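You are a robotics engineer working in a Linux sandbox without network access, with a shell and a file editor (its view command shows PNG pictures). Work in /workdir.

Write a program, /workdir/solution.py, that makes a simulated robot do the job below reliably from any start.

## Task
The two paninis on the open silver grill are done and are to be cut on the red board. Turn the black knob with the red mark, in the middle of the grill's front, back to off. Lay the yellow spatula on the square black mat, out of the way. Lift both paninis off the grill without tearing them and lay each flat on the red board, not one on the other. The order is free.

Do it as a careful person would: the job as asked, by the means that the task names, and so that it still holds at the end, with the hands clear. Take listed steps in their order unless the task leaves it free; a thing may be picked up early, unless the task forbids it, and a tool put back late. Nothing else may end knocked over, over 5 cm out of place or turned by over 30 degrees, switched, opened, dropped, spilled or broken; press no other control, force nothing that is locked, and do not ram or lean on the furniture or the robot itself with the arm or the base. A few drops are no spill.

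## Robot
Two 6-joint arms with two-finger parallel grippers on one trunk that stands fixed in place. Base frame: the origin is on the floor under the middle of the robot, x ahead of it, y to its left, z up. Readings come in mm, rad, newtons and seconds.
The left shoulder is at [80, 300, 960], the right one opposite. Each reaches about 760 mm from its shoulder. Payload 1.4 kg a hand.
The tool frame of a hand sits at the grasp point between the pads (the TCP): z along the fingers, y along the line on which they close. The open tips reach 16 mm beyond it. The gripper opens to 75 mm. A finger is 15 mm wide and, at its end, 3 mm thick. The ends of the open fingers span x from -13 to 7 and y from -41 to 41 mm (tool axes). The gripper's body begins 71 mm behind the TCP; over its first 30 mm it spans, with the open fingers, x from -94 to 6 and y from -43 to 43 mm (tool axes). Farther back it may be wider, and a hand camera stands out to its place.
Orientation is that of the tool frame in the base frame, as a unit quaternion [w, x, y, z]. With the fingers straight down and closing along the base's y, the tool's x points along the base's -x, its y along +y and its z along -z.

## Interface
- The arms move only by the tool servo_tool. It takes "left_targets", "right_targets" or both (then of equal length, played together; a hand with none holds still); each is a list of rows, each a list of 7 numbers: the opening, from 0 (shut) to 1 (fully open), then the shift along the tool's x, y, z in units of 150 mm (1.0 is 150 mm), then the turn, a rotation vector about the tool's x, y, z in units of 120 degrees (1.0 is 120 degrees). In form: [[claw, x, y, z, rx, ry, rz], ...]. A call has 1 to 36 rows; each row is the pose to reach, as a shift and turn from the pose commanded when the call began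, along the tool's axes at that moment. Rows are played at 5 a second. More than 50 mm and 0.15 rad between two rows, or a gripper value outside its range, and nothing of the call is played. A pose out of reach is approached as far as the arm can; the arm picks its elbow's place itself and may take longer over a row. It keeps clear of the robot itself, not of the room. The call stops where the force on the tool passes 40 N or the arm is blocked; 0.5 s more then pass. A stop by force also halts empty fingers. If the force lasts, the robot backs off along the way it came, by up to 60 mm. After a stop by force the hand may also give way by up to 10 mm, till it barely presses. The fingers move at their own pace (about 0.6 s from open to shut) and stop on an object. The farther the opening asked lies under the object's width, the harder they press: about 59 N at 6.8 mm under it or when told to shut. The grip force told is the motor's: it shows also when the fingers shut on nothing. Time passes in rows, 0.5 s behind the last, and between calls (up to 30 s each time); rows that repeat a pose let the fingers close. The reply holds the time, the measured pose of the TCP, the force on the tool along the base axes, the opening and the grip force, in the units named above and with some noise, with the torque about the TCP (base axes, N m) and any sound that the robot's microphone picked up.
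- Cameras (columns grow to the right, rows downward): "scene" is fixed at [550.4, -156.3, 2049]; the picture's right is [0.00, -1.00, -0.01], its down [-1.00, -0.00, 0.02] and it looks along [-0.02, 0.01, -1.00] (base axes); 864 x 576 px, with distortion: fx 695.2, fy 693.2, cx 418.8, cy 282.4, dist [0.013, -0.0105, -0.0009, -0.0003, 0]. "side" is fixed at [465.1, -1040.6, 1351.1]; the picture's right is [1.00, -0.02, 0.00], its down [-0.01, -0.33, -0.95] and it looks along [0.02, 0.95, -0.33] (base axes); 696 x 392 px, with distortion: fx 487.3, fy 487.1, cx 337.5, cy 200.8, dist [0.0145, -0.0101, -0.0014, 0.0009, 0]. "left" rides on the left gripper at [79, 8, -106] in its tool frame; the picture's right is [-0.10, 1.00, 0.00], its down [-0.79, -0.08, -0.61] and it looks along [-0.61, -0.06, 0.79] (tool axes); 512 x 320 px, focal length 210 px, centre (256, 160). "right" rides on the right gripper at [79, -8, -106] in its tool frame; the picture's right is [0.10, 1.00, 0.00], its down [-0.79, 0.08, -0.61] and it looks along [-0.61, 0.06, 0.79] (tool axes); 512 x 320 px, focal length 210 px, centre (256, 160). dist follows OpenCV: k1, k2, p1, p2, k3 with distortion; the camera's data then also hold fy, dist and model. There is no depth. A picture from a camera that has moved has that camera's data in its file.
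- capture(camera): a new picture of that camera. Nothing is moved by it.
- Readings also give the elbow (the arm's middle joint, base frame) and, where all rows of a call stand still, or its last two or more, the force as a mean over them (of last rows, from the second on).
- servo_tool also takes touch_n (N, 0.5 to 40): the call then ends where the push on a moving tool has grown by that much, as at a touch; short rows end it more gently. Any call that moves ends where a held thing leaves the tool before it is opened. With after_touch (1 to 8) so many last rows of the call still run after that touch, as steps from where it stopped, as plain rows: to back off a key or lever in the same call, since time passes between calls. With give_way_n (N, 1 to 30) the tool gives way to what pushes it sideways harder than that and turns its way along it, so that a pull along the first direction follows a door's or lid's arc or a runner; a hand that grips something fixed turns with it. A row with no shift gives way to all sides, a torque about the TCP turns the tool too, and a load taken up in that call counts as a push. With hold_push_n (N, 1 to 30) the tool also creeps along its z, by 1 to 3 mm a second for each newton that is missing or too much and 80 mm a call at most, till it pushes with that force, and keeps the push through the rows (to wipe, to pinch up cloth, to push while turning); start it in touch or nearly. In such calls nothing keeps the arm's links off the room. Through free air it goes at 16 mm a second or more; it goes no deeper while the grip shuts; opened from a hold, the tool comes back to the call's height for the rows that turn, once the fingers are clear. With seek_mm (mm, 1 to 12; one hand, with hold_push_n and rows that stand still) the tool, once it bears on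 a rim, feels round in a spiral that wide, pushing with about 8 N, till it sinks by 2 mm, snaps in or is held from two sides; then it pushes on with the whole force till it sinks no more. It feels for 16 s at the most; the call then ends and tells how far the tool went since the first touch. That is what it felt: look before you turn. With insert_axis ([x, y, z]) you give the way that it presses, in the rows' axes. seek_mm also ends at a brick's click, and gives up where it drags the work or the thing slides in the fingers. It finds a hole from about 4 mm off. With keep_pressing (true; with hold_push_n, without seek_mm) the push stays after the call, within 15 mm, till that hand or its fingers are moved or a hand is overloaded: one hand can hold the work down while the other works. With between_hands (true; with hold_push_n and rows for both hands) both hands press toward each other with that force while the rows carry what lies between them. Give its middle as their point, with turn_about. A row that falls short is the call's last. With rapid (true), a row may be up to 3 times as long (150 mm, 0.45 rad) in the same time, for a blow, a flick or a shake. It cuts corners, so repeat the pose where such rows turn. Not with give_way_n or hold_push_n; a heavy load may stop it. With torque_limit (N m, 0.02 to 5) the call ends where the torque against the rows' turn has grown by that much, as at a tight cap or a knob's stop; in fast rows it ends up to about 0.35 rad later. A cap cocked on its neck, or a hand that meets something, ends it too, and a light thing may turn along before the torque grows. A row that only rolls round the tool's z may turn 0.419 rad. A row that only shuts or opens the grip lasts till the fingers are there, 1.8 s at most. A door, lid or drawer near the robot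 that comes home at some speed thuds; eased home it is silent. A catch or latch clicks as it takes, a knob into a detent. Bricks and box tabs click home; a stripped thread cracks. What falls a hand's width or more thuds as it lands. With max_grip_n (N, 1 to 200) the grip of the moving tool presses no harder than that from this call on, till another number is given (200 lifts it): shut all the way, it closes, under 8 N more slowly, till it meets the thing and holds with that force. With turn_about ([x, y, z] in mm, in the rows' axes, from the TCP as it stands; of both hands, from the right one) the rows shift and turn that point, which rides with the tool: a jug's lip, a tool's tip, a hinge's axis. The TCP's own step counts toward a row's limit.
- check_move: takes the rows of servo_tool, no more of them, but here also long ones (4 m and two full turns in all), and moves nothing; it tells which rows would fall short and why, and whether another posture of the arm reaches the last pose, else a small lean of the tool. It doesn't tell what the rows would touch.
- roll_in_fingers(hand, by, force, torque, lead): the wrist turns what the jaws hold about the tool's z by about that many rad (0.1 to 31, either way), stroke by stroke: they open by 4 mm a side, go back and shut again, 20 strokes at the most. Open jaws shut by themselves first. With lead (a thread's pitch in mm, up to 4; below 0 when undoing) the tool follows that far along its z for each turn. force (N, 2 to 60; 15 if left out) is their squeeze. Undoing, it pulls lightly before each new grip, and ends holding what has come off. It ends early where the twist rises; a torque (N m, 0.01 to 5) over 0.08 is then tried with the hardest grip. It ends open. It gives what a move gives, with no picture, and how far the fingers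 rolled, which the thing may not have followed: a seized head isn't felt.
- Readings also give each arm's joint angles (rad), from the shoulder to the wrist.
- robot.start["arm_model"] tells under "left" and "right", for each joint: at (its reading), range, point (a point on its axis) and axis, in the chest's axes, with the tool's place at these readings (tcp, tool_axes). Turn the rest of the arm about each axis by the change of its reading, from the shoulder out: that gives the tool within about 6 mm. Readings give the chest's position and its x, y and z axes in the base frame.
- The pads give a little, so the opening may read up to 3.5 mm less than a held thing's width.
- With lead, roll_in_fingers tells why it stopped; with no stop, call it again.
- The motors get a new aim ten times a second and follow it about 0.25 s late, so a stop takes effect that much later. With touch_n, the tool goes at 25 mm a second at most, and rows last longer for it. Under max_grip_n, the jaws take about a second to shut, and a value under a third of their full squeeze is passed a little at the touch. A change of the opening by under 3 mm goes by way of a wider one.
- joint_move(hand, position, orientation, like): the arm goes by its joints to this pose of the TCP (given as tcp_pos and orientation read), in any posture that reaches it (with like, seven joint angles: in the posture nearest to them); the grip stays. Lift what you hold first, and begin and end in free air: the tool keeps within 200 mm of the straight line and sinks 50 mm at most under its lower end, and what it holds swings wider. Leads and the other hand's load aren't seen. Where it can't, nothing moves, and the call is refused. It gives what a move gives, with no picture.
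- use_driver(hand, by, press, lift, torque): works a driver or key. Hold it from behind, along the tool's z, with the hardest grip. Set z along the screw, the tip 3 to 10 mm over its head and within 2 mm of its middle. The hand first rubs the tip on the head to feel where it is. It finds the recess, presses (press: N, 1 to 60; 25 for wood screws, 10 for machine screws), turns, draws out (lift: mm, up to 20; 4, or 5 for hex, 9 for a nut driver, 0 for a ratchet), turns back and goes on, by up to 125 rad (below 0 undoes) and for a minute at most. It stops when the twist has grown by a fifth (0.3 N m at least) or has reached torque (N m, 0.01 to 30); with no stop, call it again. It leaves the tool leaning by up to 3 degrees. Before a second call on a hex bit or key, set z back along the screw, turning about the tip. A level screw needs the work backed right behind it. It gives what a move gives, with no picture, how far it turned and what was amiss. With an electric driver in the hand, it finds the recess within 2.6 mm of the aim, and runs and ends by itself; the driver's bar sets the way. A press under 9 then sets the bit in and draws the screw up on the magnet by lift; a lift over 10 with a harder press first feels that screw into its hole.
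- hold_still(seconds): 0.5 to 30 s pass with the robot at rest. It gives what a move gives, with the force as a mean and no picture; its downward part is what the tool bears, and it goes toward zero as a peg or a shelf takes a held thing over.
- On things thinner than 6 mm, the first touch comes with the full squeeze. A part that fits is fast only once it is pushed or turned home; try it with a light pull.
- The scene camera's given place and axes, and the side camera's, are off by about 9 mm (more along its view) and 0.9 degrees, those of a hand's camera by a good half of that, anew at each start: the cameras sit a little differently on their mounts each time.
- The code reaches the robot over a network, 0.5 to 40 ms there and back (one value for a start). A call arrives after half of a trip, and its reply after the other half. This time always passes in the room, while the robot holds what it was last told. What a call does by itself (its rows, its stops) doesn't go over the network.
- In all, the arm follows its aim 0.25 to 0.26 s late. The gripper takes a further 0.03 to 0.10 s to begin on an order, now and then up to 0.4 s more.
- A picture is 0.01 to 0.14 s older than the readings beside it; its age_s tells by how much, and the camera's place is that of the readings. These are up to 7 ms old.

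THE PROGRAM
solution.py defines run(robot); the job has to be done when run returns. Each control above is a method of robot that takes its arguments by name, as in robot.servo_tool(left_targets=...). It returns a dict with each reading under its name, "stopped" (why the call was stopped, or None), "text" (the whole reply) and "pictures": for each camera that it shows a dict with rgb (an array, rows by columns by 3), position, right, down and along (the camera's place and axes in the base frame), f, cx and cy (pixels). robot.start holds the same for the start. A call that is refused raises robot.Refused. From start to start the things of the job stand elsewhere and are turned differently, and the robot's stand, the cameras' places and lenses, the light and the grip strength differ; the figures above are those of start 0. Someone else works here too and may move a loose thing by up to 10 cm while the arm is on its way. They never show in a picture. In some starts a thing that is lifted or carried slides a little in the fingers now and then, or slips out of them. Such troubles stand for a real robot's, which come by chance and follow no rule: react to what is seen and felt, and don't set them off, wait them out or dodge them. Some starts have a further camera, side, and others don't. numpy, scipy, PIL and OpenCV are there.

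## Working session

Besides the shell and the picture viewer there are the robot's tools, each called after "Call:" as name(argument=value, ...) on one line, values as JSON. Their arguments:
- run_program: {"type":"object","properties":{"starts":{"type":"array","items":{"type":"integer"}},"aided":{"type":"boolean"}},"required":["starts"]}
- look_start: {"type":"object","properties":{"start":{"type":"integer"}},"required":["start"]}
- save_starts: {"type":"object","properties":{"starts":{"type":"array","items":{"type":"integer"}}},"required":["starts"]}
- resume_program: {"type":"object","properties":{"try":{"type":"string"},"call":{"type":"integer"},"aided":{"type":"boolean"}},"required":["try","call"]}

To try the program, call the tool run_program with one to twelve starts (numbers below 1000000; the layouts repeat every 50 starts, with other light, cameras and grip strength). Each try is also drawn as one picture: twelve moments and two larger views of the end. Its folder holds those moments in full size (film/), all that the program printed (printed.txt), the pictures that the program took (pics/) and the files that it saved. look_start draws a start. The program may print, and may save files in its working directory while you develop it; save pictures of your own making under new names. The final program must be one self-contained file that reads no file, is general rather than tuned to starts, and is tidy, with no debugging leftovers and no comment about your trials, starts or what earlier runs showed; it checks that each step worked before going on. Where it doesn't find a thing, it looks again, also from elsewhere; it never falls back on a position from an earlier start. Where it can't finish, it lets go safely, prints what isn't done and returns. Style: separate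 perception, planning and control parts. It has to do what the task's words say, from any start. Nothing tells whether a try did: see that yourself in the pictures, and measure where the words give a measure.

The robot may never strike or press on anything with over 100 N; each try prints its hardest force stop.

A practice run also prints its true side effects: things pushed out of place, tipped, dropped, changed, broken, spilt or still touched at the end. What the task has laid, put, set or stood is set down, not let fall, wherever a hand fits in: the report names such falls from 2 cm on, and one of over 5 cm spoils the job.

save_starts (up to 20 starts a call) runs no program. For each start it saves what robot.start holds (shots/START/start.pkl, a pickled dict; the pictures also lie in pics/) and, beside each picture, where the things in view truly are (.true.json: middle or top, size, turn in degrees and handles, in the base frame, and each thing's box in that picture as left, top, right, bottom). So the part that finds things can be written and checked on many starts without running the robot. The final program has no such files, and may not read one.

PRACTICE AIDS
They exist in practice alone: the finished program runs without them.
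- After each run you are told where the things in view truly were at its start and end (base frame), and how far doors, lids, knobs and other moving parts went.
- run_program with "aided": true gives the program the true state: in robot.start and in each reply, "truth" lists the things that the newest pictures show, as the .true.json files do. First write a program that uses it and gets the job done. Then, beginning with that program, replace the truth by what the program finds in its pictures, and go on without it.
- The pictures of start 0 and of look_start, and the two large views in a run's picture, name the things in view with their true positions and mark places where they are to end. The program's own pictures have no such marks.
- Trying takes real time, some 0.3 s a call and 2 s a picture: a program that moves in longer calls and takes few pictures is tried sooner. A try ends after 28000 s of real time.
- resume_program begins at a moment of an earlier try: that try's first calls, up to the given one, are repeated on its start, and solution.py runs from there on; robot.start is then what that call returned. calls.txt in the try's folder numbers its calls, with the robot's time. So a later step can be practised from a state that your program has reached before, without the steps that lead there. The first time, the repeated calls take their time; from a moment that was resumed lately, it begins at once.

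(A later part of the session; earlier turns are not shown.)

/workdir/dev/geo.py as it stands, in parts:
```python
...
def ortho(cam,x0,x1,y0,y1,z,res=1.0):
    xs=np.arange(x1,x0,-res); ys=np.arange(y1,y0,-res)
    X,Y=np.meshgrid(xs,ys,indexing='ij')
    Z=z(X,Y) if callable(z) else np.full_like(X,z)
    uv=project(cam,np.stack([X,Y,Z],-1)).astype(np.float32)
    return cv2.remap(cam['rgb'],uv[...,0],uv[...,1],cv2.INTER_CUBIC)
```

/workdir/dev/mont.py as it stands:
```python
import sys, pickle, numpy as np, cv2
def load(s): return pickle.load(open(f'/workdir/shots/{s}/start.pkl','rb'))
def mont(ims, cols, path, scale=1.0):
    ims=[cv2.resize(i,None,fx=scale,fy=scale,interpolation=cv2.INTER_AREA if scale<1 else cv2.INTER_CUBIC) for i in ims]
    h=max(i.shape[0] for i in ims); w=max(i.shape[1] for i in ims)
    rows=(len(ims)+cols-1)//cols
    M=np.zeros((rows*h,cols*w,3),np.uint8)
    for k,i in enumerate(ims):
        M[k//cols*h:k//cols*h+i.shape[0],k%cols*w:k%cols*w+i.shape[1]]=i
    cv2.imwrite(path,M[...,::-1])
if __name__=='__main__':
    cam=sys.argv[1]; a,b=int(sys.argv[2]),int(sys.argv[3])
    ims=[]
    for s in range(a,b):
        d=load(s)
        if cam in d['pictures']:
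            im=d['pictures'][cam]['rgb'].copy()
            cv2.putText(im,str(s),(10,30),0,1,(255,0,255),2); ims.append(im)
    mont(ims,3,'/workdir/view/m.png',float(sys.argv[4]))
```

View /workdir/view/m.png

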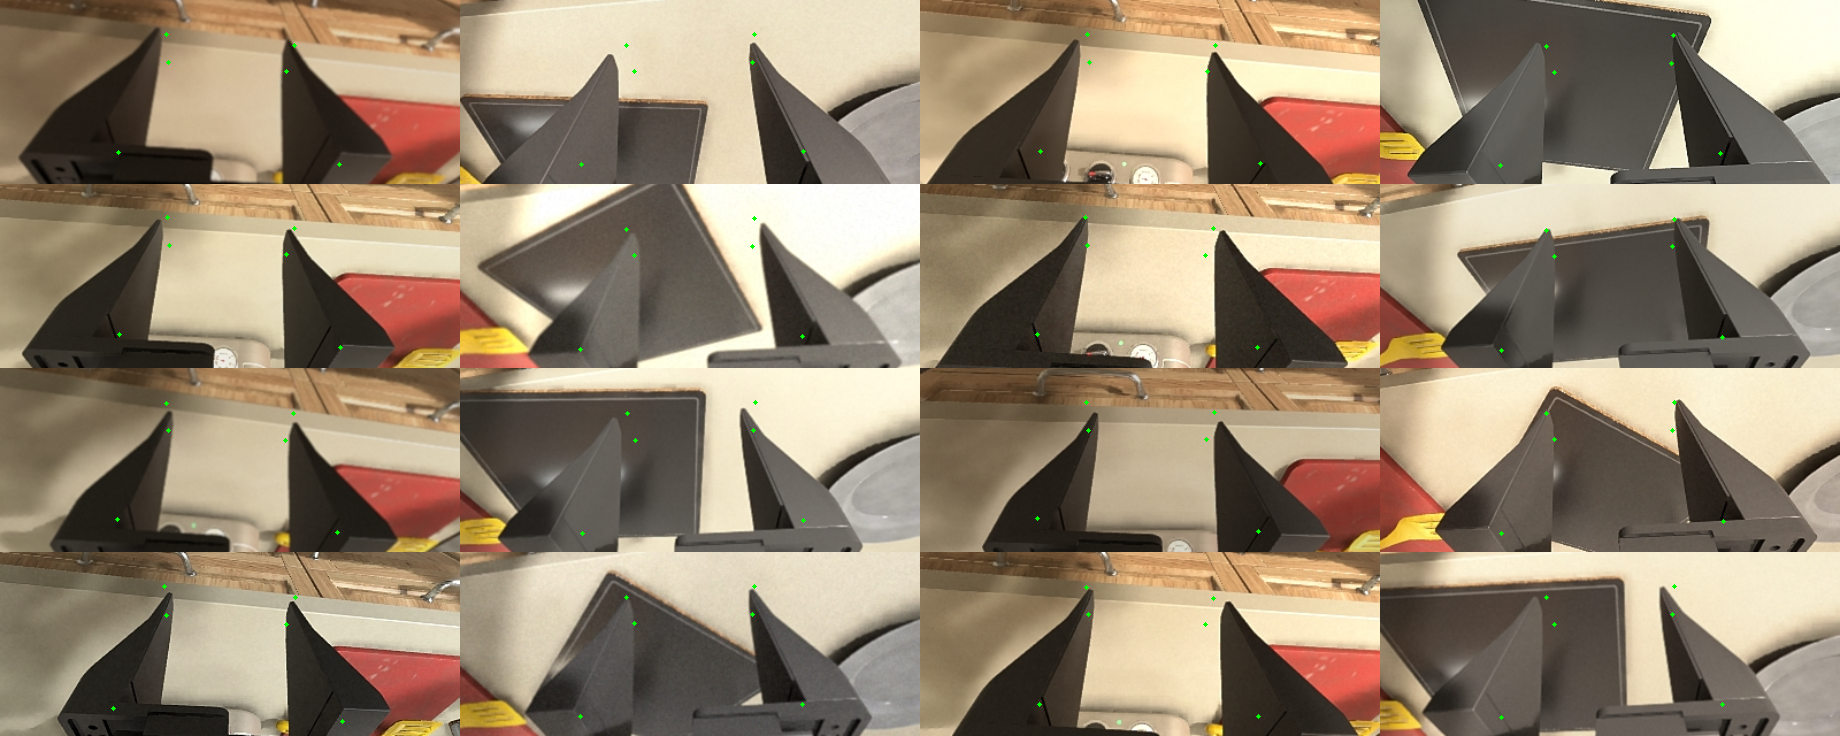

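```bash
cd /workdir/dev; cat > r.py <<'E'
from mont import *; from geo import *
import json
np.set_printoptions(precision=2,suppress=True,linewidth=170)
rows=[];ims=[]
for s in range(40):
    d=load(s); cam=d['pictures']['scene']
    im=ortho(cam,300.,860.,-800.,500.,925.,2.0).astype(float)
    px=im.reshape(-1,3); px=px[px.sum(1)>0]
    sat=1-px.min(1)/px.max(1); v=px.max(1)
    ref=np.median(px[(sat<0.4)&(v>np.median(v))],0)
    w=im/ref
    ims.append(np.clip(w*190,0,255).astype(np.uint8))
    S=w.sum(2)+0.15
    yel=(w[...,1]-w[...,2])/S; red=(w[...,0]-w[...,1])/S
    def st(m): return np.r_[np.percentile(yel[m],[5,50,95]),np.percentile(red[m],[5,50,95])]
    m=cv2.erode((yel>0.05).astype(np.uint8),np.ones((3,3)))>0
    sp=m.copy(); sp[:,440:]=0; sp[:,:230]=0; sp[:110]=0; sp[200:]=0
    pa=m.copy(); pa[:,:440]=0
    bo=(red>0.1)&(yel<0.05)
    if s<14 or s>36: print(s,ref,st(sp),st(pa),st(bo))
mont([ims[k] for k in (1,5,8,11,18,19,25,26,31,34,36,37)],3,'../view/m.png',0.9)
E
python3 r.py
```

```text
0 [220. 201. 170.] [0.17 0.27 0.34 0.01 0.07 0.13] [0.08 0.1  0.14 0.02 0.05 0.15] [-0.02 -0.    0.01  0.16  0.23  0.27]
1 [226. 202. 164.] [0.17 0.27 0.34 0.02 0.06 0.16] [0.08 0.1  0.14 0.03 0.05 0.14] [-0.01 -0.    0.01  0.17  0.23  0.27]
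2 [216. 208. 177.] [0.17 0.27 0.34 0.02 0.07 0.14] [0.08 0.1  0.14 0.03 0.05 0.15] [-0.01 -0.    0.01  0.17  0.23  0.27]
3 [222. 214. 187.] [0.17 0.27 0.33 0.02 0.07 0.14] [0.08 0.1  0.13 0.03 0.05 0.12] [-0.01 -0.    0.01  0.16  0.22  0.26]
4 [229. 212. 179.] [0.16 0.26 0.34 0.01 0.07 0.14] [0.09 0.1  0.14 0.03 0.05 0.15] [-0.01 -0.    0.01  0.17  0.22  0.26]
5 [243. 224. 185.] [ 0.12  0.23  0.33 -0.02  0.06  0.13] [0.08 0.1  0.15 0.01 0.05 0.16] [-0.01 -0.    0.01  0.16  0.22  0.26]
6 [218. 201. 173.] [0.18 0.27 0.35 0.03 0.06 0.14] [0.09 0.11 0.15 0.03 0.05 0.14] [-0.02 -0.01  0.01  0.16  0.22  0.27]
7 [226. 207. 170.] [0.17 0.28 0.34 0.02 0.07 0.13] [0.08 0.1  0.15 0.03 0.05 0.16] [-0.01 -0.    0.01  0.17  0.23  0.27]
8 [221. 192. 157.] [0.15 0.26 0.33 0.03 0.07 0.19] [0.08 0.1  0.18 0.03 0.05 0.2 ] [-0.01 -0.    0.01  0.17  0.24  0.28]
9 [226. 214. 174.] [0.16 0.27 0.34 0.02 0.07 0.15] [0.08 0.1  0.13 0.02 0.05 0.13] [-0.01 -0.    0.01  0.16  0.23  0.26]
10 [229. 214. 186.] [0.16 0.26 0.33 0.01 0.07 0.13] [0.08 0.1  0.14 0.02 0.05 0.15] [-0.01 -0.    0.01  0.16  0.23  0.27]
11 [209. 184. 148.] [0.16 0.28 0.37 0.03 0.07 0.16] [0.08 0.1  0.17 0.03 0.05 0.18] [-0.01  0.    0.02  0.17  0.24  0.28]
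12 [217. 194. 164.] [0.16 0.26 0.36 0.03 0.07 0.15] [0.09 0.11 0.16 0.03 0.05 0.16] [-0.01 -0.    0.01  0.17  0.23  0.26]
13 [247. 229. 191.] [ 0.15  0.25  0.33 -0.02  0.07  0.14] [ 0.08  0.1   0.14 -0.    0.04  0.15] [-0.01 -0.    0.01  0.16  0.22  0.26]
37 [221. 206. 179.] [0.17 0.27 0.35 0.03 0.06 0.15] [0.08 0.11 0.17 0.03 0.05 0.18] [-0.01 -0.    0.01  0.17  0.24  0.28]
38 [219. 207. 180.] [0.16 0.26 0.33 0.02 0.07 0.15] [0.09 0.1  0.14 0.03 0.05 0.15] [-0.01 -0.    0.01  0.17  0.23  0.26]
39 [214. 198. 169.] [0.17 0.27 0.36 0.02 0.06 0.17] [0.08 0.1  0.16 0.03 0.05 0.16] [-0.01 -0.    0.01  0.17  0.24  0.28]
```

View /workdir/view/m.png

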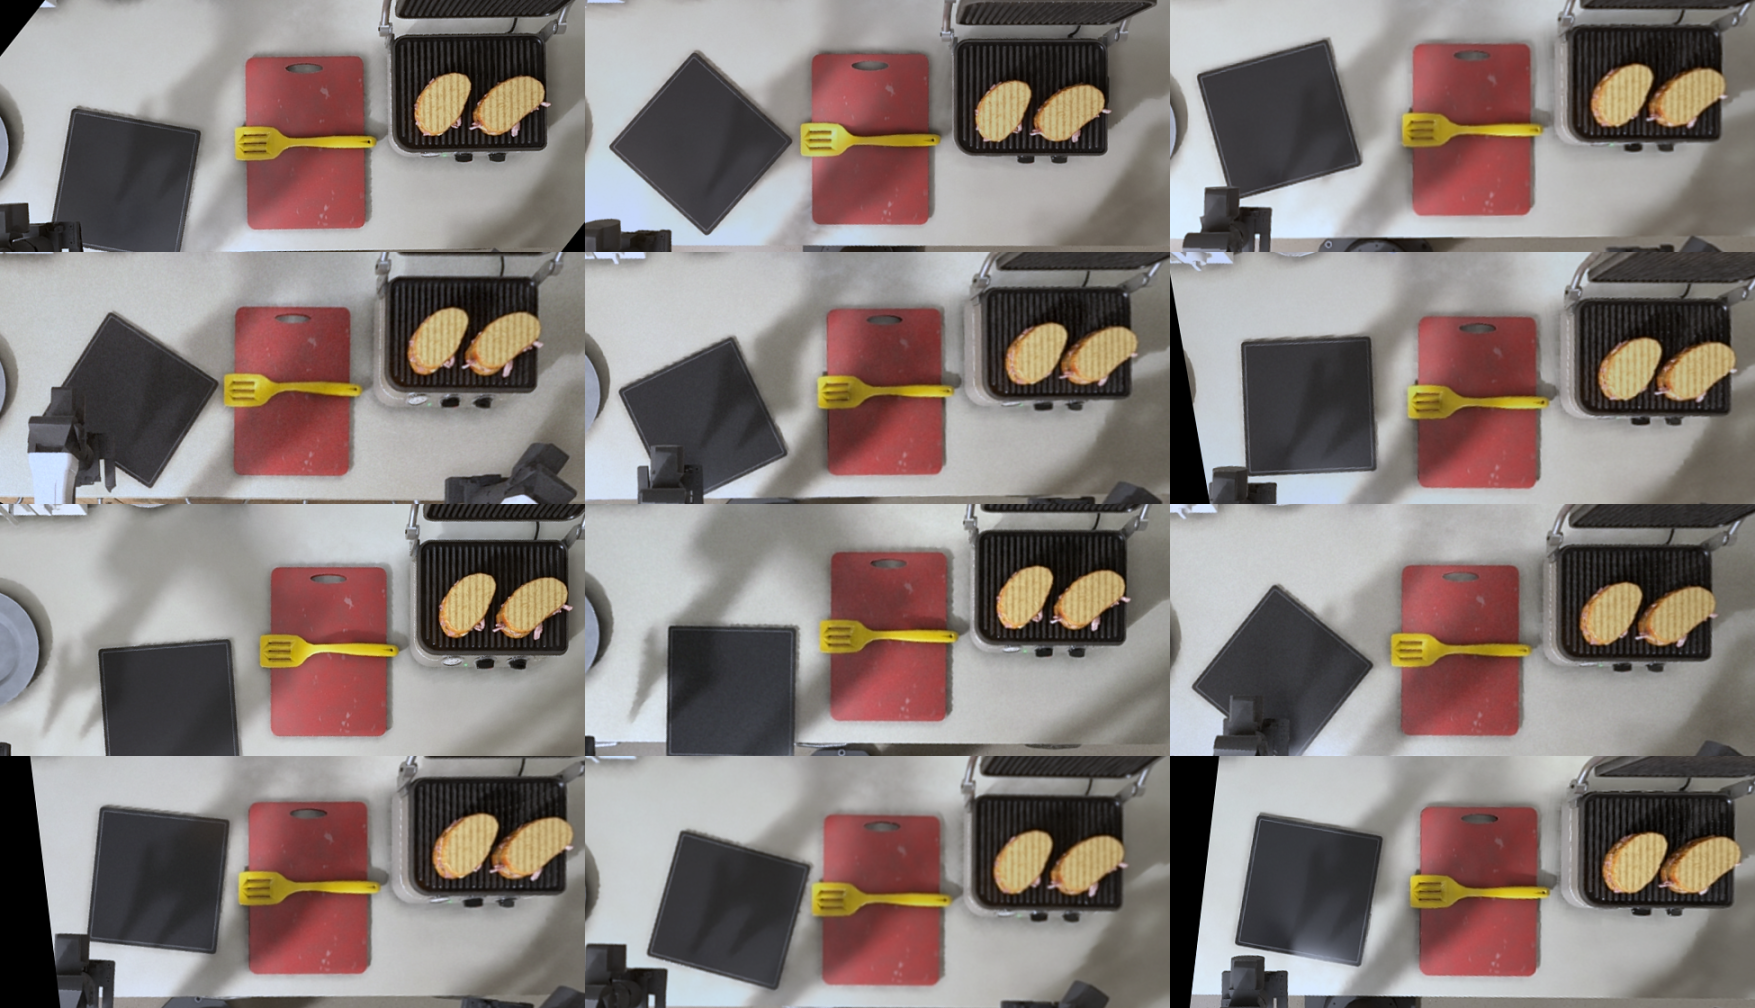

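```bash
mkdir -p /workdir/src; cd /workdir/src; cat > a_head.py <<'E'
"""Turn the grill off, lay the spatula on the mat and both paninis on the board.

The overhead camera gives a rough map of the counter.  Before each grasp the hand's
own camera measures the thing against the fingers, and after each step a new picture
tells whether it worked.  Lengths are in mm, in the robot's base frame.
"""
import itertools
from dataclasses import dataclass, field, replace

import cv2
import numpy as np
from scipy.spatial.transform import Rotation

# ======================================================================================
# Sizes of the room, the things and the hand
# ======================================================================================

COUNTER_Z = 910.0
BOARD_SIZE, BOARD_THICKNESS = (380.0, 260.0), 11.0
MAT_SIZE, MAT_THICKNESS = (300.0, 290.0), 6.0
PLATE_SIZE = (228.0, 308.0)         # the grill's black plate, front to back and across
PLATE_HEIGHT = 94.0                 # of the cooking surface over the counter
PANINI_THICKNESS = 40.0

# The middle knob in the frame of the plate: its disc's centre and its axis (inward).
KNOB_OFFSET = np.array([-118.0, 0.0, -48.0])
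KNOB_AXIS = np.array([0.985, 0.0, -0.174])
KNOB_RADIUS = 18.5

# The spatula as it lies: place along it (blade positive), half width, height.
SPATULA_PROFILE = np.array([
    [-155, 3, 4], [-150, 9, 5], [-140, 12, 7], [-110, 13, 13], [-70, 13, 21],
    [-30, 10.5, 28], [0, 9, 31], [20, 9, 29], [36, 10.5, 22], [50, 17, 15],
    [62, 28, 9], [72, 35, 5], [110, 37, 4], [150, 35, 6], [155, 31, 6]], float)

MAX_OPENING = 75.0


# ======================================================================================
# Geometry
# ======================================================================================

UP = np.array([0.0, 0.0, 1.0])


def rot(vector):
    return Rotation.from_rotvec(vector).as_matrix()


def rotvec(matrix):
    return Rotation.from_matrix(matrix).as_rotvec()


def turn(axis, degrees):
    return rot(np.asarray(axis, float) * np.radians(degrees))


def unit(vector):
    return vector / np.linalg.norm(vector, axis=-1, keepdims=True)


def wrap(degrees, period=360.0):
    return (degrees + period / 2) % period - period / 2


@dataclass(frozen=True)
class Pose:
    p: np.ndarray
    R: np.ndarray

    @staticmethod
    def flat(x, y, z, yaw):
        return Pose(np.array([x, y, z], float), turn(UP, yaw))

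    @property
    def yaw(self):
        return float(np.degrees(np.arctan2(self.R[1, 0], self.R[0, 0])))

    def apply(self, points):
        return np.asarray(points, float) @ self.R.T + self.p

    def local(self, points):
        return (np.asarray(points, float) - self.p) @ self.R

    def __matmul__(self, other):
        return Pose(self.apply(other.p), self.R @ other.R)

    def inverse(self):
        return Pose(-self.R.T @ self.p, self.R.T)

    def shifted(self, shift):
        return Pose(self.p + shift, self.R)

    def at_height(self, z):
        return self.shifted(UP * (z - self.p[2]))

    def toward(self, other, share):
        return Pose(self.p + share * (other.p - self.p),
                    rot(share * rotvec(other.R @ self.R.T)) @ self.R)

    def gap(self, other):
        """Distance in mm and angle in degrees to another pose."""
        return (float(np.linalg.norm(other.p - self.p)),
                float(np.degrees(np.linalg.norm(rotvec(other.R @ self.R.T)))))


def hand_axes(heading, tilt, lean=0.0):
    """Fingers down, tilted toward a heading and leant to its left; they close across it."""
    return (turn(UP, heading) @ turn([1, 0, 0], lean) @ turn([0, -1, 0], tilt)
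            @ np.diag([-1.0, 1.0, -1.0]))


def resample(polygon, count):
    """Evenly spaced points on a closed polygon."""
    closed = np.vstack([polygon, polygon[:1]])
    arc = np.r_[0, np.cumsum(np.linalg.norm(np.diff(closed, axis=0), axis=1))]
    at = (np.arange(count) + 0.5) * arc[-1] / count
    return np.column_stack([np.interp(at, arc, column) for column in closed.T])


def rectangle(size):
    return np.array([[1, 1, 0], [-1, 1, 0], [-1, -1, 0], [1, -1, 0]]) * [size[0] / 2, size[1] / 2, 0]


def depth_inside(polygon, points):
    """How far each point lies inside a polygon, seen from above; negative outside."""
    contour = np.ascontiguousarray(polygon[:, :2], np.float32)
    return np.array([cv2.pointPolygonTest(contour, (float(x), float(y)), True)
                     for x, y in np.atleast_2d(points)[:, :2]])


SPATULA_OUTLINE = resample(np.vstack([SPATULA_PROFILE, SPATULA_PROFILE[::-1] * [1, -1, 1]]), 140)

E
cat > b_see.py <<'E'

# ======================================================================================
# Perception: pictures, colours and contours
# ======================================================================================

def ramp(values, low, high):
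    return np.clip((values - low) / (high - low), 0, 1).astype(np.float32)


def counter_colour(pixels):
    """The colour of the pale counter among these pixels, which serves as white."""
    pixels = pixels.reshape(-1, 3).astype(float)
    top = pixels.max(axis=1)
    pale = (pixels.min(axis=1) > 0.55 * top) & (top > np.median(top))
    unclipped = pale & (top < 250)
    chosen = unclipped if unclipped.sum() > 200 else pale
    return np.median(pixels[chosen], axis=0) if chosen.any() else np.full(3, 200.0)


class View:
    """One picture with its camera, and maps from 0 to 1 of the colours that matter."""

    def __init__(self, picture, mount_shift=(0.0, 0.0, 0.0)):
        self.rgb = np.asarray(picture["rgb"])
        axes = np.array([picture["right"], picture["down"], picture["along"]], float).T
        self.pose = Pose(np.asarray(picture["position"], float) + axes @ mount_shift, axes)
        self.focal = np.array([picture["f"], picture.get("fy", picture["f"])], float)
        self.centre = np.array([picture["cx"], picture["cy"]], float)
        self.dist = np.asarray(picture.get("dist", np.zeros(5)), float)
        self.visible = np.ones(self.rgb.shape[:2], np.float32)

    def balance(self, white):
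        r, g, b = np.moveaxis(self.rgb / white, 2, 0)
        total = r + g + b + 0.15
        self.light = (total / 3 - 0.05).astype(np.float32)
        self.yellowness = cv2.GaussianBlur((g - b) / total, (0, 0), 0.6)
        self.redness = cv2.GaussianBlur((r - g) / total, (0, 0), 0.6)
        return self

    @property
    def dark(self):
        return ramp(self.light, 0.55, 0.3) * ramp(self.redness, 0.12, 0.07) * ramp(self.yellowness, 0.1, 0.06)

    @property
    def red(self):
        return ramp(self.redness, 0.08, 0.16) * ramp(self.yellowness, 0.06, 0.03)

    @property
    def yellow(self):
        return ramp(self.yellowness - 0.5 * self.redness, 0.1, 0.17)

    @property
    def crumb(self):
        """The toasted face of a panini, without its browner crust."""
        return (ramp(self.yellowness, 0.04, 0.07) * ramp(self.yellowness, 0.2, 0.15)
                * ramp(self.redness, 0.12, 0.08) * ramp(self.light, 0.25, 0.4))

    def project(self, points):
        local = self.pose.local(points)
        x, y = np.moveaxis(local[..., :2] / np.maximum(local[..., 2:], 1.0), -1, 0)
        k1, k2, p1, p2, k3 = self.dist
        r2 = np.minimum(x * x + y * y, 4.0)
        gain = 1 + r2 * (k1 + r2 * (k2 + r2 * k3))
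        bent = np.stack([x * gain + 2 * p1 * x * y + p2 * (r2 + 2 * x * x),
                         y * gain + 2 * p2 * x * y + p1 * (r2 + 2 * y * y)], axis=-1)
        return bent * self.focal + self.centre


def sample(image, pixels):
    pixels = pixels.astype(np.float32)
    return cv2.remap(image, pixels[..., 0], pixels[..., 1], cv2.INTER_LINEAR)


class Grid:
    """The working part of the counter as seen from straight above: rows are x, columns y."""

    LOW, HIGH = np.array([200.0, -900.0]), np.array([900.0, 600.0])

    def __init__(self, view, z, step):
        self.step = step
        x, y = np.meshgrid(*map(np.arange, self.LOW, self.HIGH, (step, step)), indexing="ij")
        self.pixels = view.project(np.stack([x, y, np.full_like(x, z)], axis=-1))

    def warp(self, image):
        return sample(image, self.pixels)

    def place(self, cells):
        """Base x and y of (column, row) cells."""
        return self.LOW + self.step * np.asarray(cells, float)[..., ::-1]


def traced(outline, lifted=None):
    """Contour of a thin thing: its outline itself, with outward normals in the picture."""
    def contour(view, pose):
        pixels = view.project(pose.apply(outline))
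        along = unit(np.roll(pixels, -1, axis=0) - np.roll(pixels, 1, axis=0))
        sense = np.sign(cv2.contourArea(pixels.astype(np.float32), oriented=True))
        return outline, sense * along[:, ::-1] * [1, -1]
    return contour


def find_edges(view, image, pixels, normals, reach):
    """Along each normal, the offset and strength of the best step down from inside to out."""
    offsets = np.arange(-reach - 1.5, reach + 1.6, 0.5)
    line = pixels[:, None] + offsets[:, None] * normals[:, None]
    values, clear = sample(image, line), sample(view.visible, line) > 0.9
    steps = (values[:, :-6] - values[:, 6:]) * clear[:, :-6] * clear[:, 6:]
    offsets = offsets[3:-3]
    best = offsets[np.argmax(steps * np.exp(-0.5 * (offsets / reach) ** 2), axis=1)]
    near = np.maximum(steps, 0) ** 2 * (np.abs(offsets - best[:, None]) <= 2) + 1e-9
    strength = np.sqrt(near.max(axis=1))
    return (near * offsets).sum(axis=1) / near.sum(axis=1), strength, clear[:, len(clear[0]) // 2]


def fit_contour(view, image, contour, pose, spread, reaches, noise=0.7):
    """Move a pose until the thing's contour lies on the edges of a colour map.

    spread holds the expected errors of the pose: shifts in mm, then turns in degrees,
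    along the base axes.  Returns the pose and the share of the visible contour that fits.
    """
    spread = np.array(spread, float) * np.r_[1, 1, 1, np.radians([1, 1, 1])]

    def moved(x):
        return Pose(pose.p + (x * spread)[:3], rot((x * spread)[3:]) @ pose.R)

    x = np.zeros(6)
    for reach in reaches:
        points, normals = contour(view, moved(x))
        pixels = view.project(moved(x).apply(points))
        offsets, strength, seen = find_edges(view, image, pixels, normals, reach)
        slopes = np.column_stack([
            ((view.project(moved(x + 0.01 * e).apply(points)) - pixels) * normals).sum(axis=1) / 0.01
            for e in np.eye(6)])
        step = np.zeros(6)
        for width in (reach, reach / 2, max(reach / 4, 1.0)):
            misses = offsets - slopes @ step
            weights = ramp(strength, 0.1, 0.5) / (1 + (misses / width) ** 2) ** 2
            weights = weights * 20 / (len(points) * noise ** 2)
            step = np.linalg.solve(slopes.T @ (weights[:, None] * slopes) + np.eye(6),
                                   slopes.T @ (weights * offsets) - x)
        x = x + step
    fits = (strength > 0.2) & (np.abs(misses) < 2.0)
    return moved(x), fits.sum() / max(seen.sum(), 0.4 * len(seen))


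def find_flat(view, image, outline, z, period, least, band=12.0):
    """Search the counter for a shape lying at height z; its pose, or None."""
    grid = Grid(view, z + outline[:, 2].mean(), 4.0)
    plan = grid.warp(image)
    half = int((np.linalg.norm(outline[:, :2], axis=1).max() + band) / grid.step) + 2
    plan = cv2.copyMakeBorder(plan, half, half, half, half, cv2.BORDER_CONSTANT)
    brush = cv2.getStructuringElement(cv2.MORPH_ELLIPSE, (2 * int(band / grid.step) + 1,) * 2)
    best = (-1.0, None)
    for yaw in np.arange(-period / 2, period / 2, 4.0):
        shape = np.zeros((2 * half + 1,) * 2, np.uint8)
        corners = (outline @ turn(UP, yaw).T)[:, 1::-1] / grid.step + half
        cv2.fillPoly(shape, [np.round(corners * 16).astype(np.int32)], 1, shift=4)
        inner, outer = shape - cv2.erode(shape, brush), cv2.dilate(shape, brush) - shape
        template = (inner / inner.sum() - outer / outer.sum()).astype(np.float32)
        _, score, _, cell = cv2.minMaxLoc(cv2.matchTemplate(plan, template, cv2.TM_CCORR))
        if score > best[0]:
            best = (score, Pose.flat(*grid.place(cell), z, yaw))
    pose, share = fit_contour(view, image, traced(outline), best[1], (10, 10, 0, 0, 0, 4), (6, 4, 3))
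    if DEBUG: print(f"      flat {best[0]:.2f} {share:.2f}", end="")
    return pose if best[0] > least else None


# ======================================================================================
# Perception: the overhead camera
# ======================================================================================

@dataclass(frozen=True)
class Panini:
    pose: Pose              # at the middle of its underside, x along its length
    outline: np.ndarray     # in that frame

    @property
    def footprint(self):
        return self.pose.apply(self.outline)


def overhead_view(picture):
    view = View(picture)
    return view.balance(counter_colour(Grid(view, COUNTER_Z, 8.0).warp(view.rgb)[15:-12]))


def find_board(view):
    return find_flat(view, view.red, resample(rectangle(BOARD_SIZE), 120),
                     COUNTER_Z + BOARD_THICKNESS, 180, 0.4)


def find_mat(view):
    return find_flat(view, view.dark, resample(rectangle(MAT_SIZE), 120),
                     COUNTER_Z + MAT_THICKNESS, 180, 0.5)


def find_plate(view):
    return find_flat(view, view.dark, resample(rectangle(PLATE_SIZE), 120),
                     COUNTER_Z + PLATE_HEIGHT, 180, 0.45)


def find_spatula(view, support):
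    """support(points) gives the height of what lies under those points."""
    pose = find_flat(view, view.yellow, SPATULA_OUTLINE, COUNTER_Z + MAT_THICKNESS, 360, 0.4)
    return pose and pose.at_height(support(pose.apply([[85, 0, 0], [-135, 0, 0]])).mean())


def find_paninis(view, support):
    grid = Grid(view, COUNTER_Z + PLATE_HEIGHT, 1.5)
    faces = (cv2.GaussianBlur(grid.warp(view.crumb), (0, 0), 1.0) > 0.5).astype(np.uint8)
    faces = cv2.morphologyEx(faces, cv2.MORPH_CLOSE, np.ones((2, 2), np.uint8))
    faces = cv2.morphologyEx(faces, cv2.MORPH_OPEN, cv2.getStructuringElement(cv2.MORPH_ELLIPSE, (21, 21)))
    eye, paninis = view.pose.p, []
    for contour in cv2.findContours(faces, cv2.RETR_EXTERNAL, cv2.CHAIN_APPROX_NONE)[0]:
        rays = np.insert(grid.place(contour[:, 0]), 2, COUNTER_Z + PLATE_HEIGHT, axis=1) - eye
        floor = COUNTER_Z + PLATE_HEIGHT
        for _ in range(3):
            top = eye + rays * (floor + PANINI_THICKNESS - eye[2]) / rays[:, 2:]
            floor = support(top.mean(axis=0, keepdims=True))[0]
        m = cv2.moments(top[:, :2].astype(np.float32))
        if not 4500 < m["m00"] < 13000:
            continue
        yaw = np.degrees(np.arctan2(2 * m["mu11"], m["mu20"] - m["mu02"])) / 2
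        pose = Pose.flat(m["m10"] / m["m00"], m["m01"] / m["m00"], floor, yaw)
        outline = resample(pose.local(top) * [1, 1, 0], 192).reshape(48, 4, 3).mean(axis=1)
        paninis.append(Panini(pose, outline))
    return paninis

E
cd ../dev; cat > lib.py <<'E'
import glob
DEBUG=False
for _f in sorted(glob.glob('/workdir/src/[a-z]_*.py')): exec(compile(open(_f).read(),_f,'exec'))
from mont import *
import json,time
np.set_printoptions(precision=1,suppress=True,linewidth=170)
E
cat > t1.py <<'E'
exec(open('lib.py').read()); DEBUG=True
ims=[]
for s in range(40):
    d=load(s); T=json.load(open(f'/workdir/shots/{s}/pics/000_scene.true.json'))['things']
    g=lambda n:[t for t in T if t['name']==n and 'centre' in t]
    t0=time.time(); v=overhead_view(d['pictures']['scene'])
    B,M,G=find_board(v),find_mat(v),find_plate(v)
    def sup(P): return np.where(depth_inside(G.apply(rectangle(PLATE_SIZE)),P)>0,1004.,np.where(depth_inside(B.apply(rectangle(BOARD_SIZE)),P)>0,921.,910.))
    S=find_spatula(v,sup); P=sorted(find_paninis(v,sup),key=lambda p:-p.pose.p[1])
    sp=np.array(g('high heat spatula')[0]['centre']); m=g('table mat')[0]; pv=np.array(g('function dial')[0]['pivot']); TP=sorted([t['centre'] for t in g('panini')],key=lambda c:-c[1])
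    if s==0: DEBUG=False
    print(f"\n{s} S{(S.p-sp)[:2]} {S.yaw-90:.0f} B{(B.p-sp)[:2]} {B.yaw:.0f} M{(M.p-m['centre'])[:2]} {wrap(M.yaw-m['yaw'],90):.0f} G{(G.apply(KNOB_OFFSET)-pv)[:2]} {G.yaw:.0f}",*[f"P{(p.pose.p-c)[:2]} {p.pose.yaw:.0f} {np.ptp(p.outline,axis=0)[:2]}" for p,c in zip(P,TP)],f"{time.time()-t0:.1f}s",end='')
    im=cv2.resize(v.rgb,None,fx=2,fy=2,interpolation=cv2.INTER_CUBIC)
    for o in [G.apply(rectangle(PLATE_SIZE)),S.apply(SPATULA_OUTLINE)]+[p.footprint+[0,0,40] for p in P]:
        cv2.polylines(im,[np.round((v.project(o)+.25)*2).astype(np.int32)],True,(0,255,0),1)
    c=(v.project(G.p+[-30,90,0])*2).astype(int); im=cv2.copyMakeBorder(im,300,300,300,300,0); ims.append(im[c[1]+70:c[1]+530,c[0]+70:c[0]+530])
mont([ims[k] for k in (0,8,11,18,31,34,35,36)],4,'../view/m.png')
E
python3 t1.py
```

```text
      flat 0.59 0.72      flat 0.57 0.98      flat 0.53 0.81      flat 0.74 1.00
0 S[24.3 -7. ] -1 B[22.8 -4.4] -1 M[29.2 -9.6] -1 G[29.  -5.9] -1 P[18.3 -1.6] -36 [131.8  81.3] P[17.8 -1.2] -55 [138.3  78.6] 0.6s
1 S[-5.4  3.8] 1 B[-5.9  2.8] 1 M[-12.    5.2] 1 G[12.8 -8.9] 1 P[-0.3  2.1] -33 [135.3  83.3] P[ 3.  -0.3] -53 [139.   81.2] 0.6s
2 S[-4.9 -6.3] 1 B[-5.8 -4.9] 1 M[-10.   -8.8] 0 G[ 8.8 -9.9] 1 P[-1.4 -0.6] -34 [135.4  83.8] P[ 2.2 -2.2] -54 [138.7  80.8] 0.6s
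3 S[-8.6 -2.7] -1 B[-8.5 -2.3] -0 M[-5.3 -4.2] -1 G[-9.3  1.9] -3 P[-10.3   0.1] -35 [131.3  81.5] P[-10.   -0.5] -55 [137.3  79.2] 0.6s
4 S[-20.1   8.9] 0 B[-20.6   9.6] 0 M[-21.9   9. ] 0 G[-7.8  8.6] 1 P[-17.7  11.8] -35 [132.   83.3] P[-16.1  11. ] -54 [139.9  80.5] 0.6sTraceback (most recent call last):
  File "/workdir/dev/t1.py", line 12, in <module>
    print(f"\n{s} S{(S.p-sp)[:2]} {S.yaw-90:.0f} B{(B.p-sp)[:2]} {B.yaw:.0f} M{(M.p-m['centre'])[:2]} {wrap(M.yaw-m['yaw'],90):.0f} G{(G.apply(KNOB_OFFSET)-pv)[:2]} {G.yaw:.0f}",*[f"P{(p.pose.p-c)[:2]} {p.pose.yaw:.0f} {np.ptp(p.outline,axis=0)[:2]}" for p,c in zip(P,TP)],f"{time.time()-t0:.1f}s",end='')
                                                                                ^^^
AttributeError: 'NoneType' object has no attribute 'p'
```

View /workdir/view/m.png

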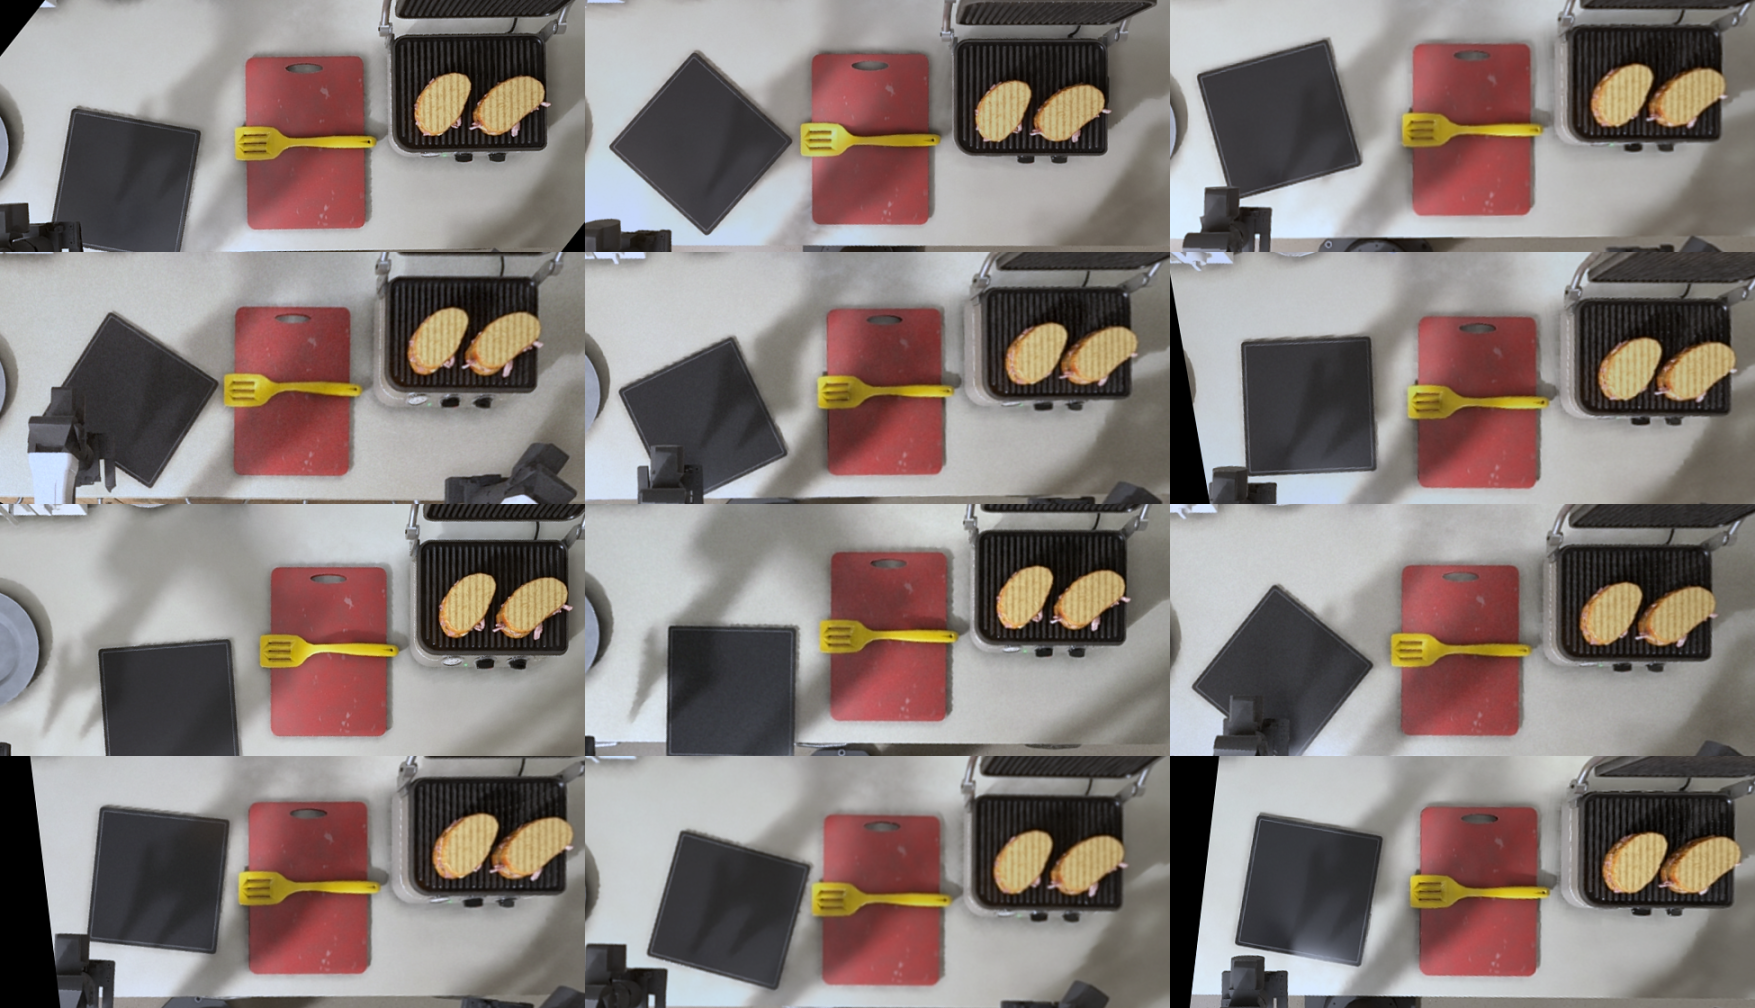

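```bash
cd /workdir/dev; cat > r.py <<'E'
exec(open('lib.py').read()); DEBUG=True
ims=[]
for s in (1,5,8):
    v=overhead_view(load(s)['pictures']['scene'])
    G=find_plate(v); M=find_mat(v); print(G,M)
    for z in (1004,916):
        g=Grid(v,z,2.); 
        im=np.dstack([g.warp(v.red),g.warp(np.maximum(v.crumb,v.yellow)),g.warp(v.dark)]); im=(im*255).astype(np.uint8)
        if z==1004:
            im=g.warp(v.rgb); 
            if G: cv2.polylines(im,[np.round((G.apply(rectangle(PLATE_SIZE))[:,:2]-g.LOW)[:,::-1]/2).astype(np.int32)],True,(0,255,0),1)
            ims.append(cv2.resize(im[::-1,::-1][20:220,450:720].copy(),None,fx=1.75,fy=1.75))
        else: ims.append(im[::-1,::-1][:,80:].copy())
mont(ims,2,'../view/m.png',1.1)
E
python3 r.py | grep -o 'flat [0-9. ]*'
```

```text
flat 0.45 0.66      
flat 0.53 0.92
flat 0.56 0.47      
flat 0.40 0.99
flat 0.50 0.64      
flat 0.52 0.97
```

View /workdir/view/m.png

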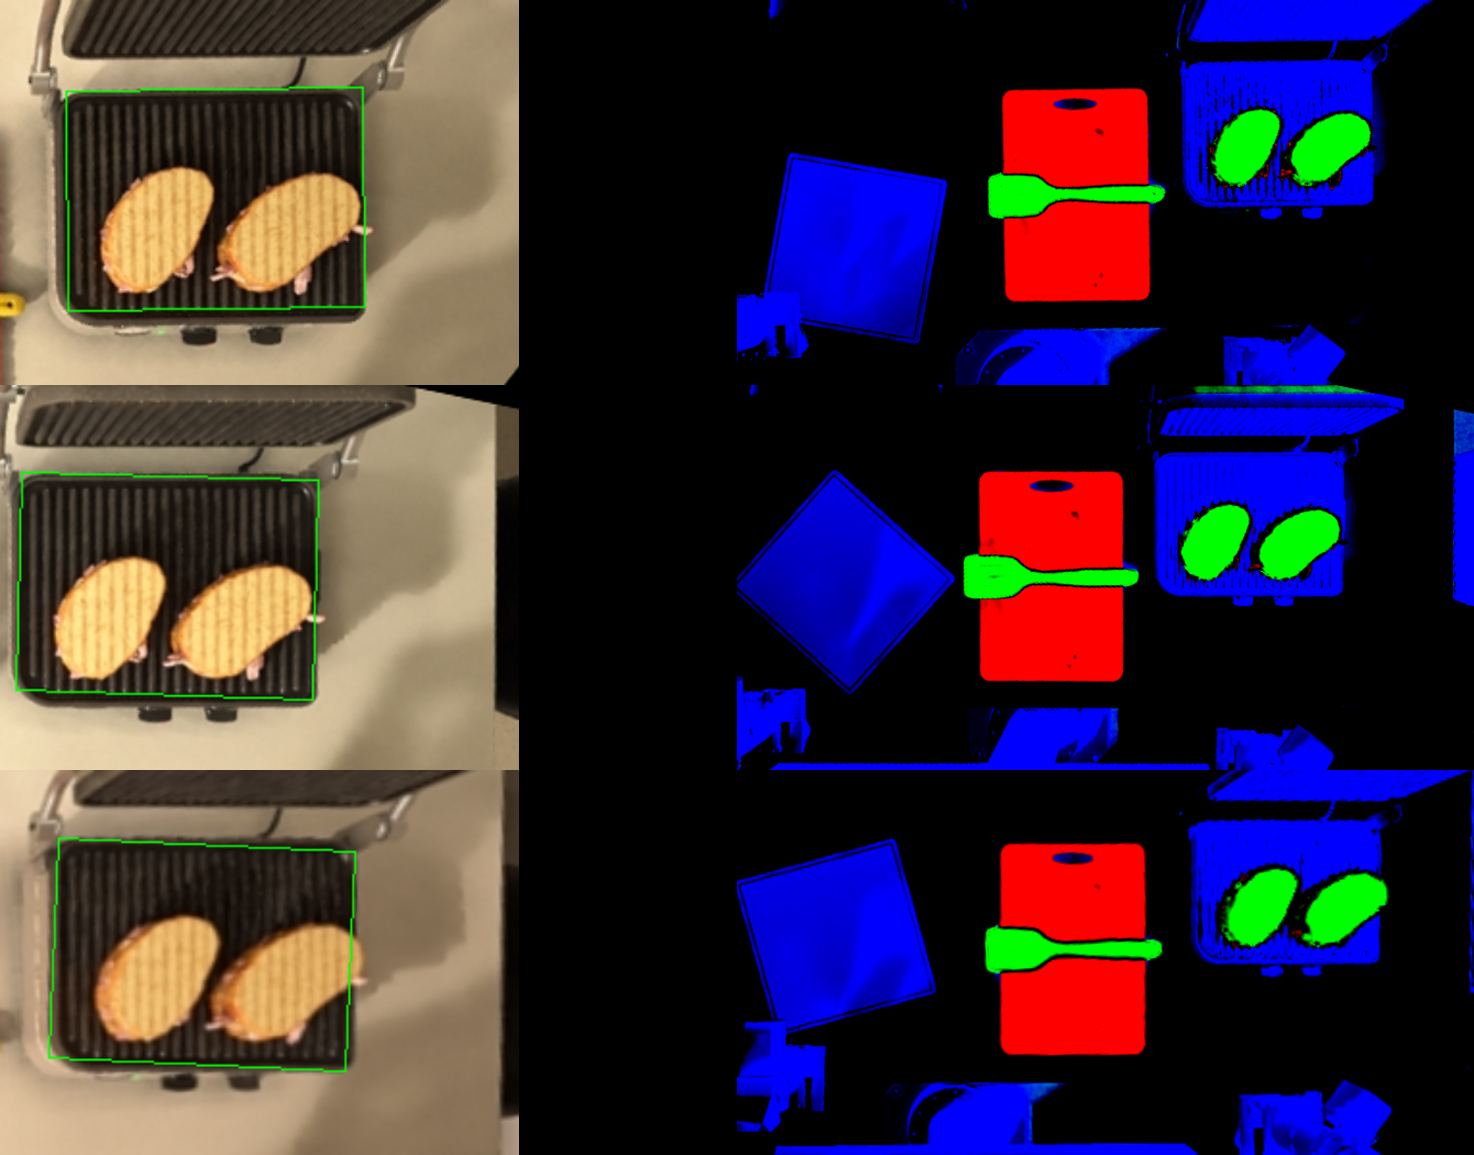

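```bash
cd /workdir/dev; python3 - <<'E'
import re
p='../src/b_see.py'; s=open(p).read()
s=s.replace('''        return ramp(self.light, 0.55, 0.3) * ramp(self.redness, 0.12, 0.07) * ramp(self.yellowness, 0.1, 0.06)''','''        """On a log scale, so that an edge is as strong in shadow as in full light."""
        return ramp(np.log(self.light + 0.02), np.log(1.1), np.log(0.25)) * ramp(self.redness, 0.16, 0.1)''')
s=s.replace("def traced(outline, lifted=None):","def traced(outline):")
open(p,'w').write(s)
E
cat > r.py <<'E'
exec(open('lib.py').read())
PLATE_SIZE=(242.,316.)
out=[]
for s in range(0,40,2):
    d=load(s); v=overhead_view(d['pictures']['scene'])
    row=[]
    for size,z in ((PLATE_SIZE,1004),(MAT_SIZE,916),(BOARD_SIZE,921)):
        o=resample(rectangle(size),120); im=v.red if z==921 else v.dark
        G=find_flat(v,im,o,z,180,0.2)
        pts,n=traced(o)(v,G); px=v.project(G.apply(o)); off,st,_=find_edges(v,im,px,n,4)
        k=1/np.linalg.norm(v.project(G.apply(o)+[1,0,0])-px,axis=1)
        m=lambda sel: np.median((off*k)[sel&(st>.15)])
        row+=[size[0]+m(o[:,0]>size[0]/2-.1)+m(o[:,0]<-size[0]/2+.1),size[1]+m(o[:,1]>size[1]/2-.1)+m(o[:,1]<-size[1]/2+.1)]
    out.append(row)
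out=np.array(out); print(np.nanmedian(out,0),np.nanstd(out,0)); print(out[:6])
E
python3 r.py
```

```text
[240.7 314.7 301.3 291.3 378.  258.8] [2.8 2.6 2.6 2.6 3.6 2.5]
[[240.  315.  297.3 288.9 375.5 257.2]
 [240.4 317.6 298.  288.5 377.1 258.3]
 [239.7 313.6 300.8 292.3 377.9 259.1]
 [243.1 319.8 302.  289.6 381.2 260.5]
 [246.4   nan 305.3 295.1 381.3 261.1]
 [239.5 314.1 300.7 292.8 377.8 258.5]]
numpy/_core/fromnumeric.py:3860: RuntimeWarning: Mean of empty slice.
  return _methods._mean(a, axis=axis, dtype=dtype,
numpy/_core/_methods.py:144: RuntimeWarning: invalid value encountered in scalar divide
  ret = ret.dtype.type(ret / rcount)
```

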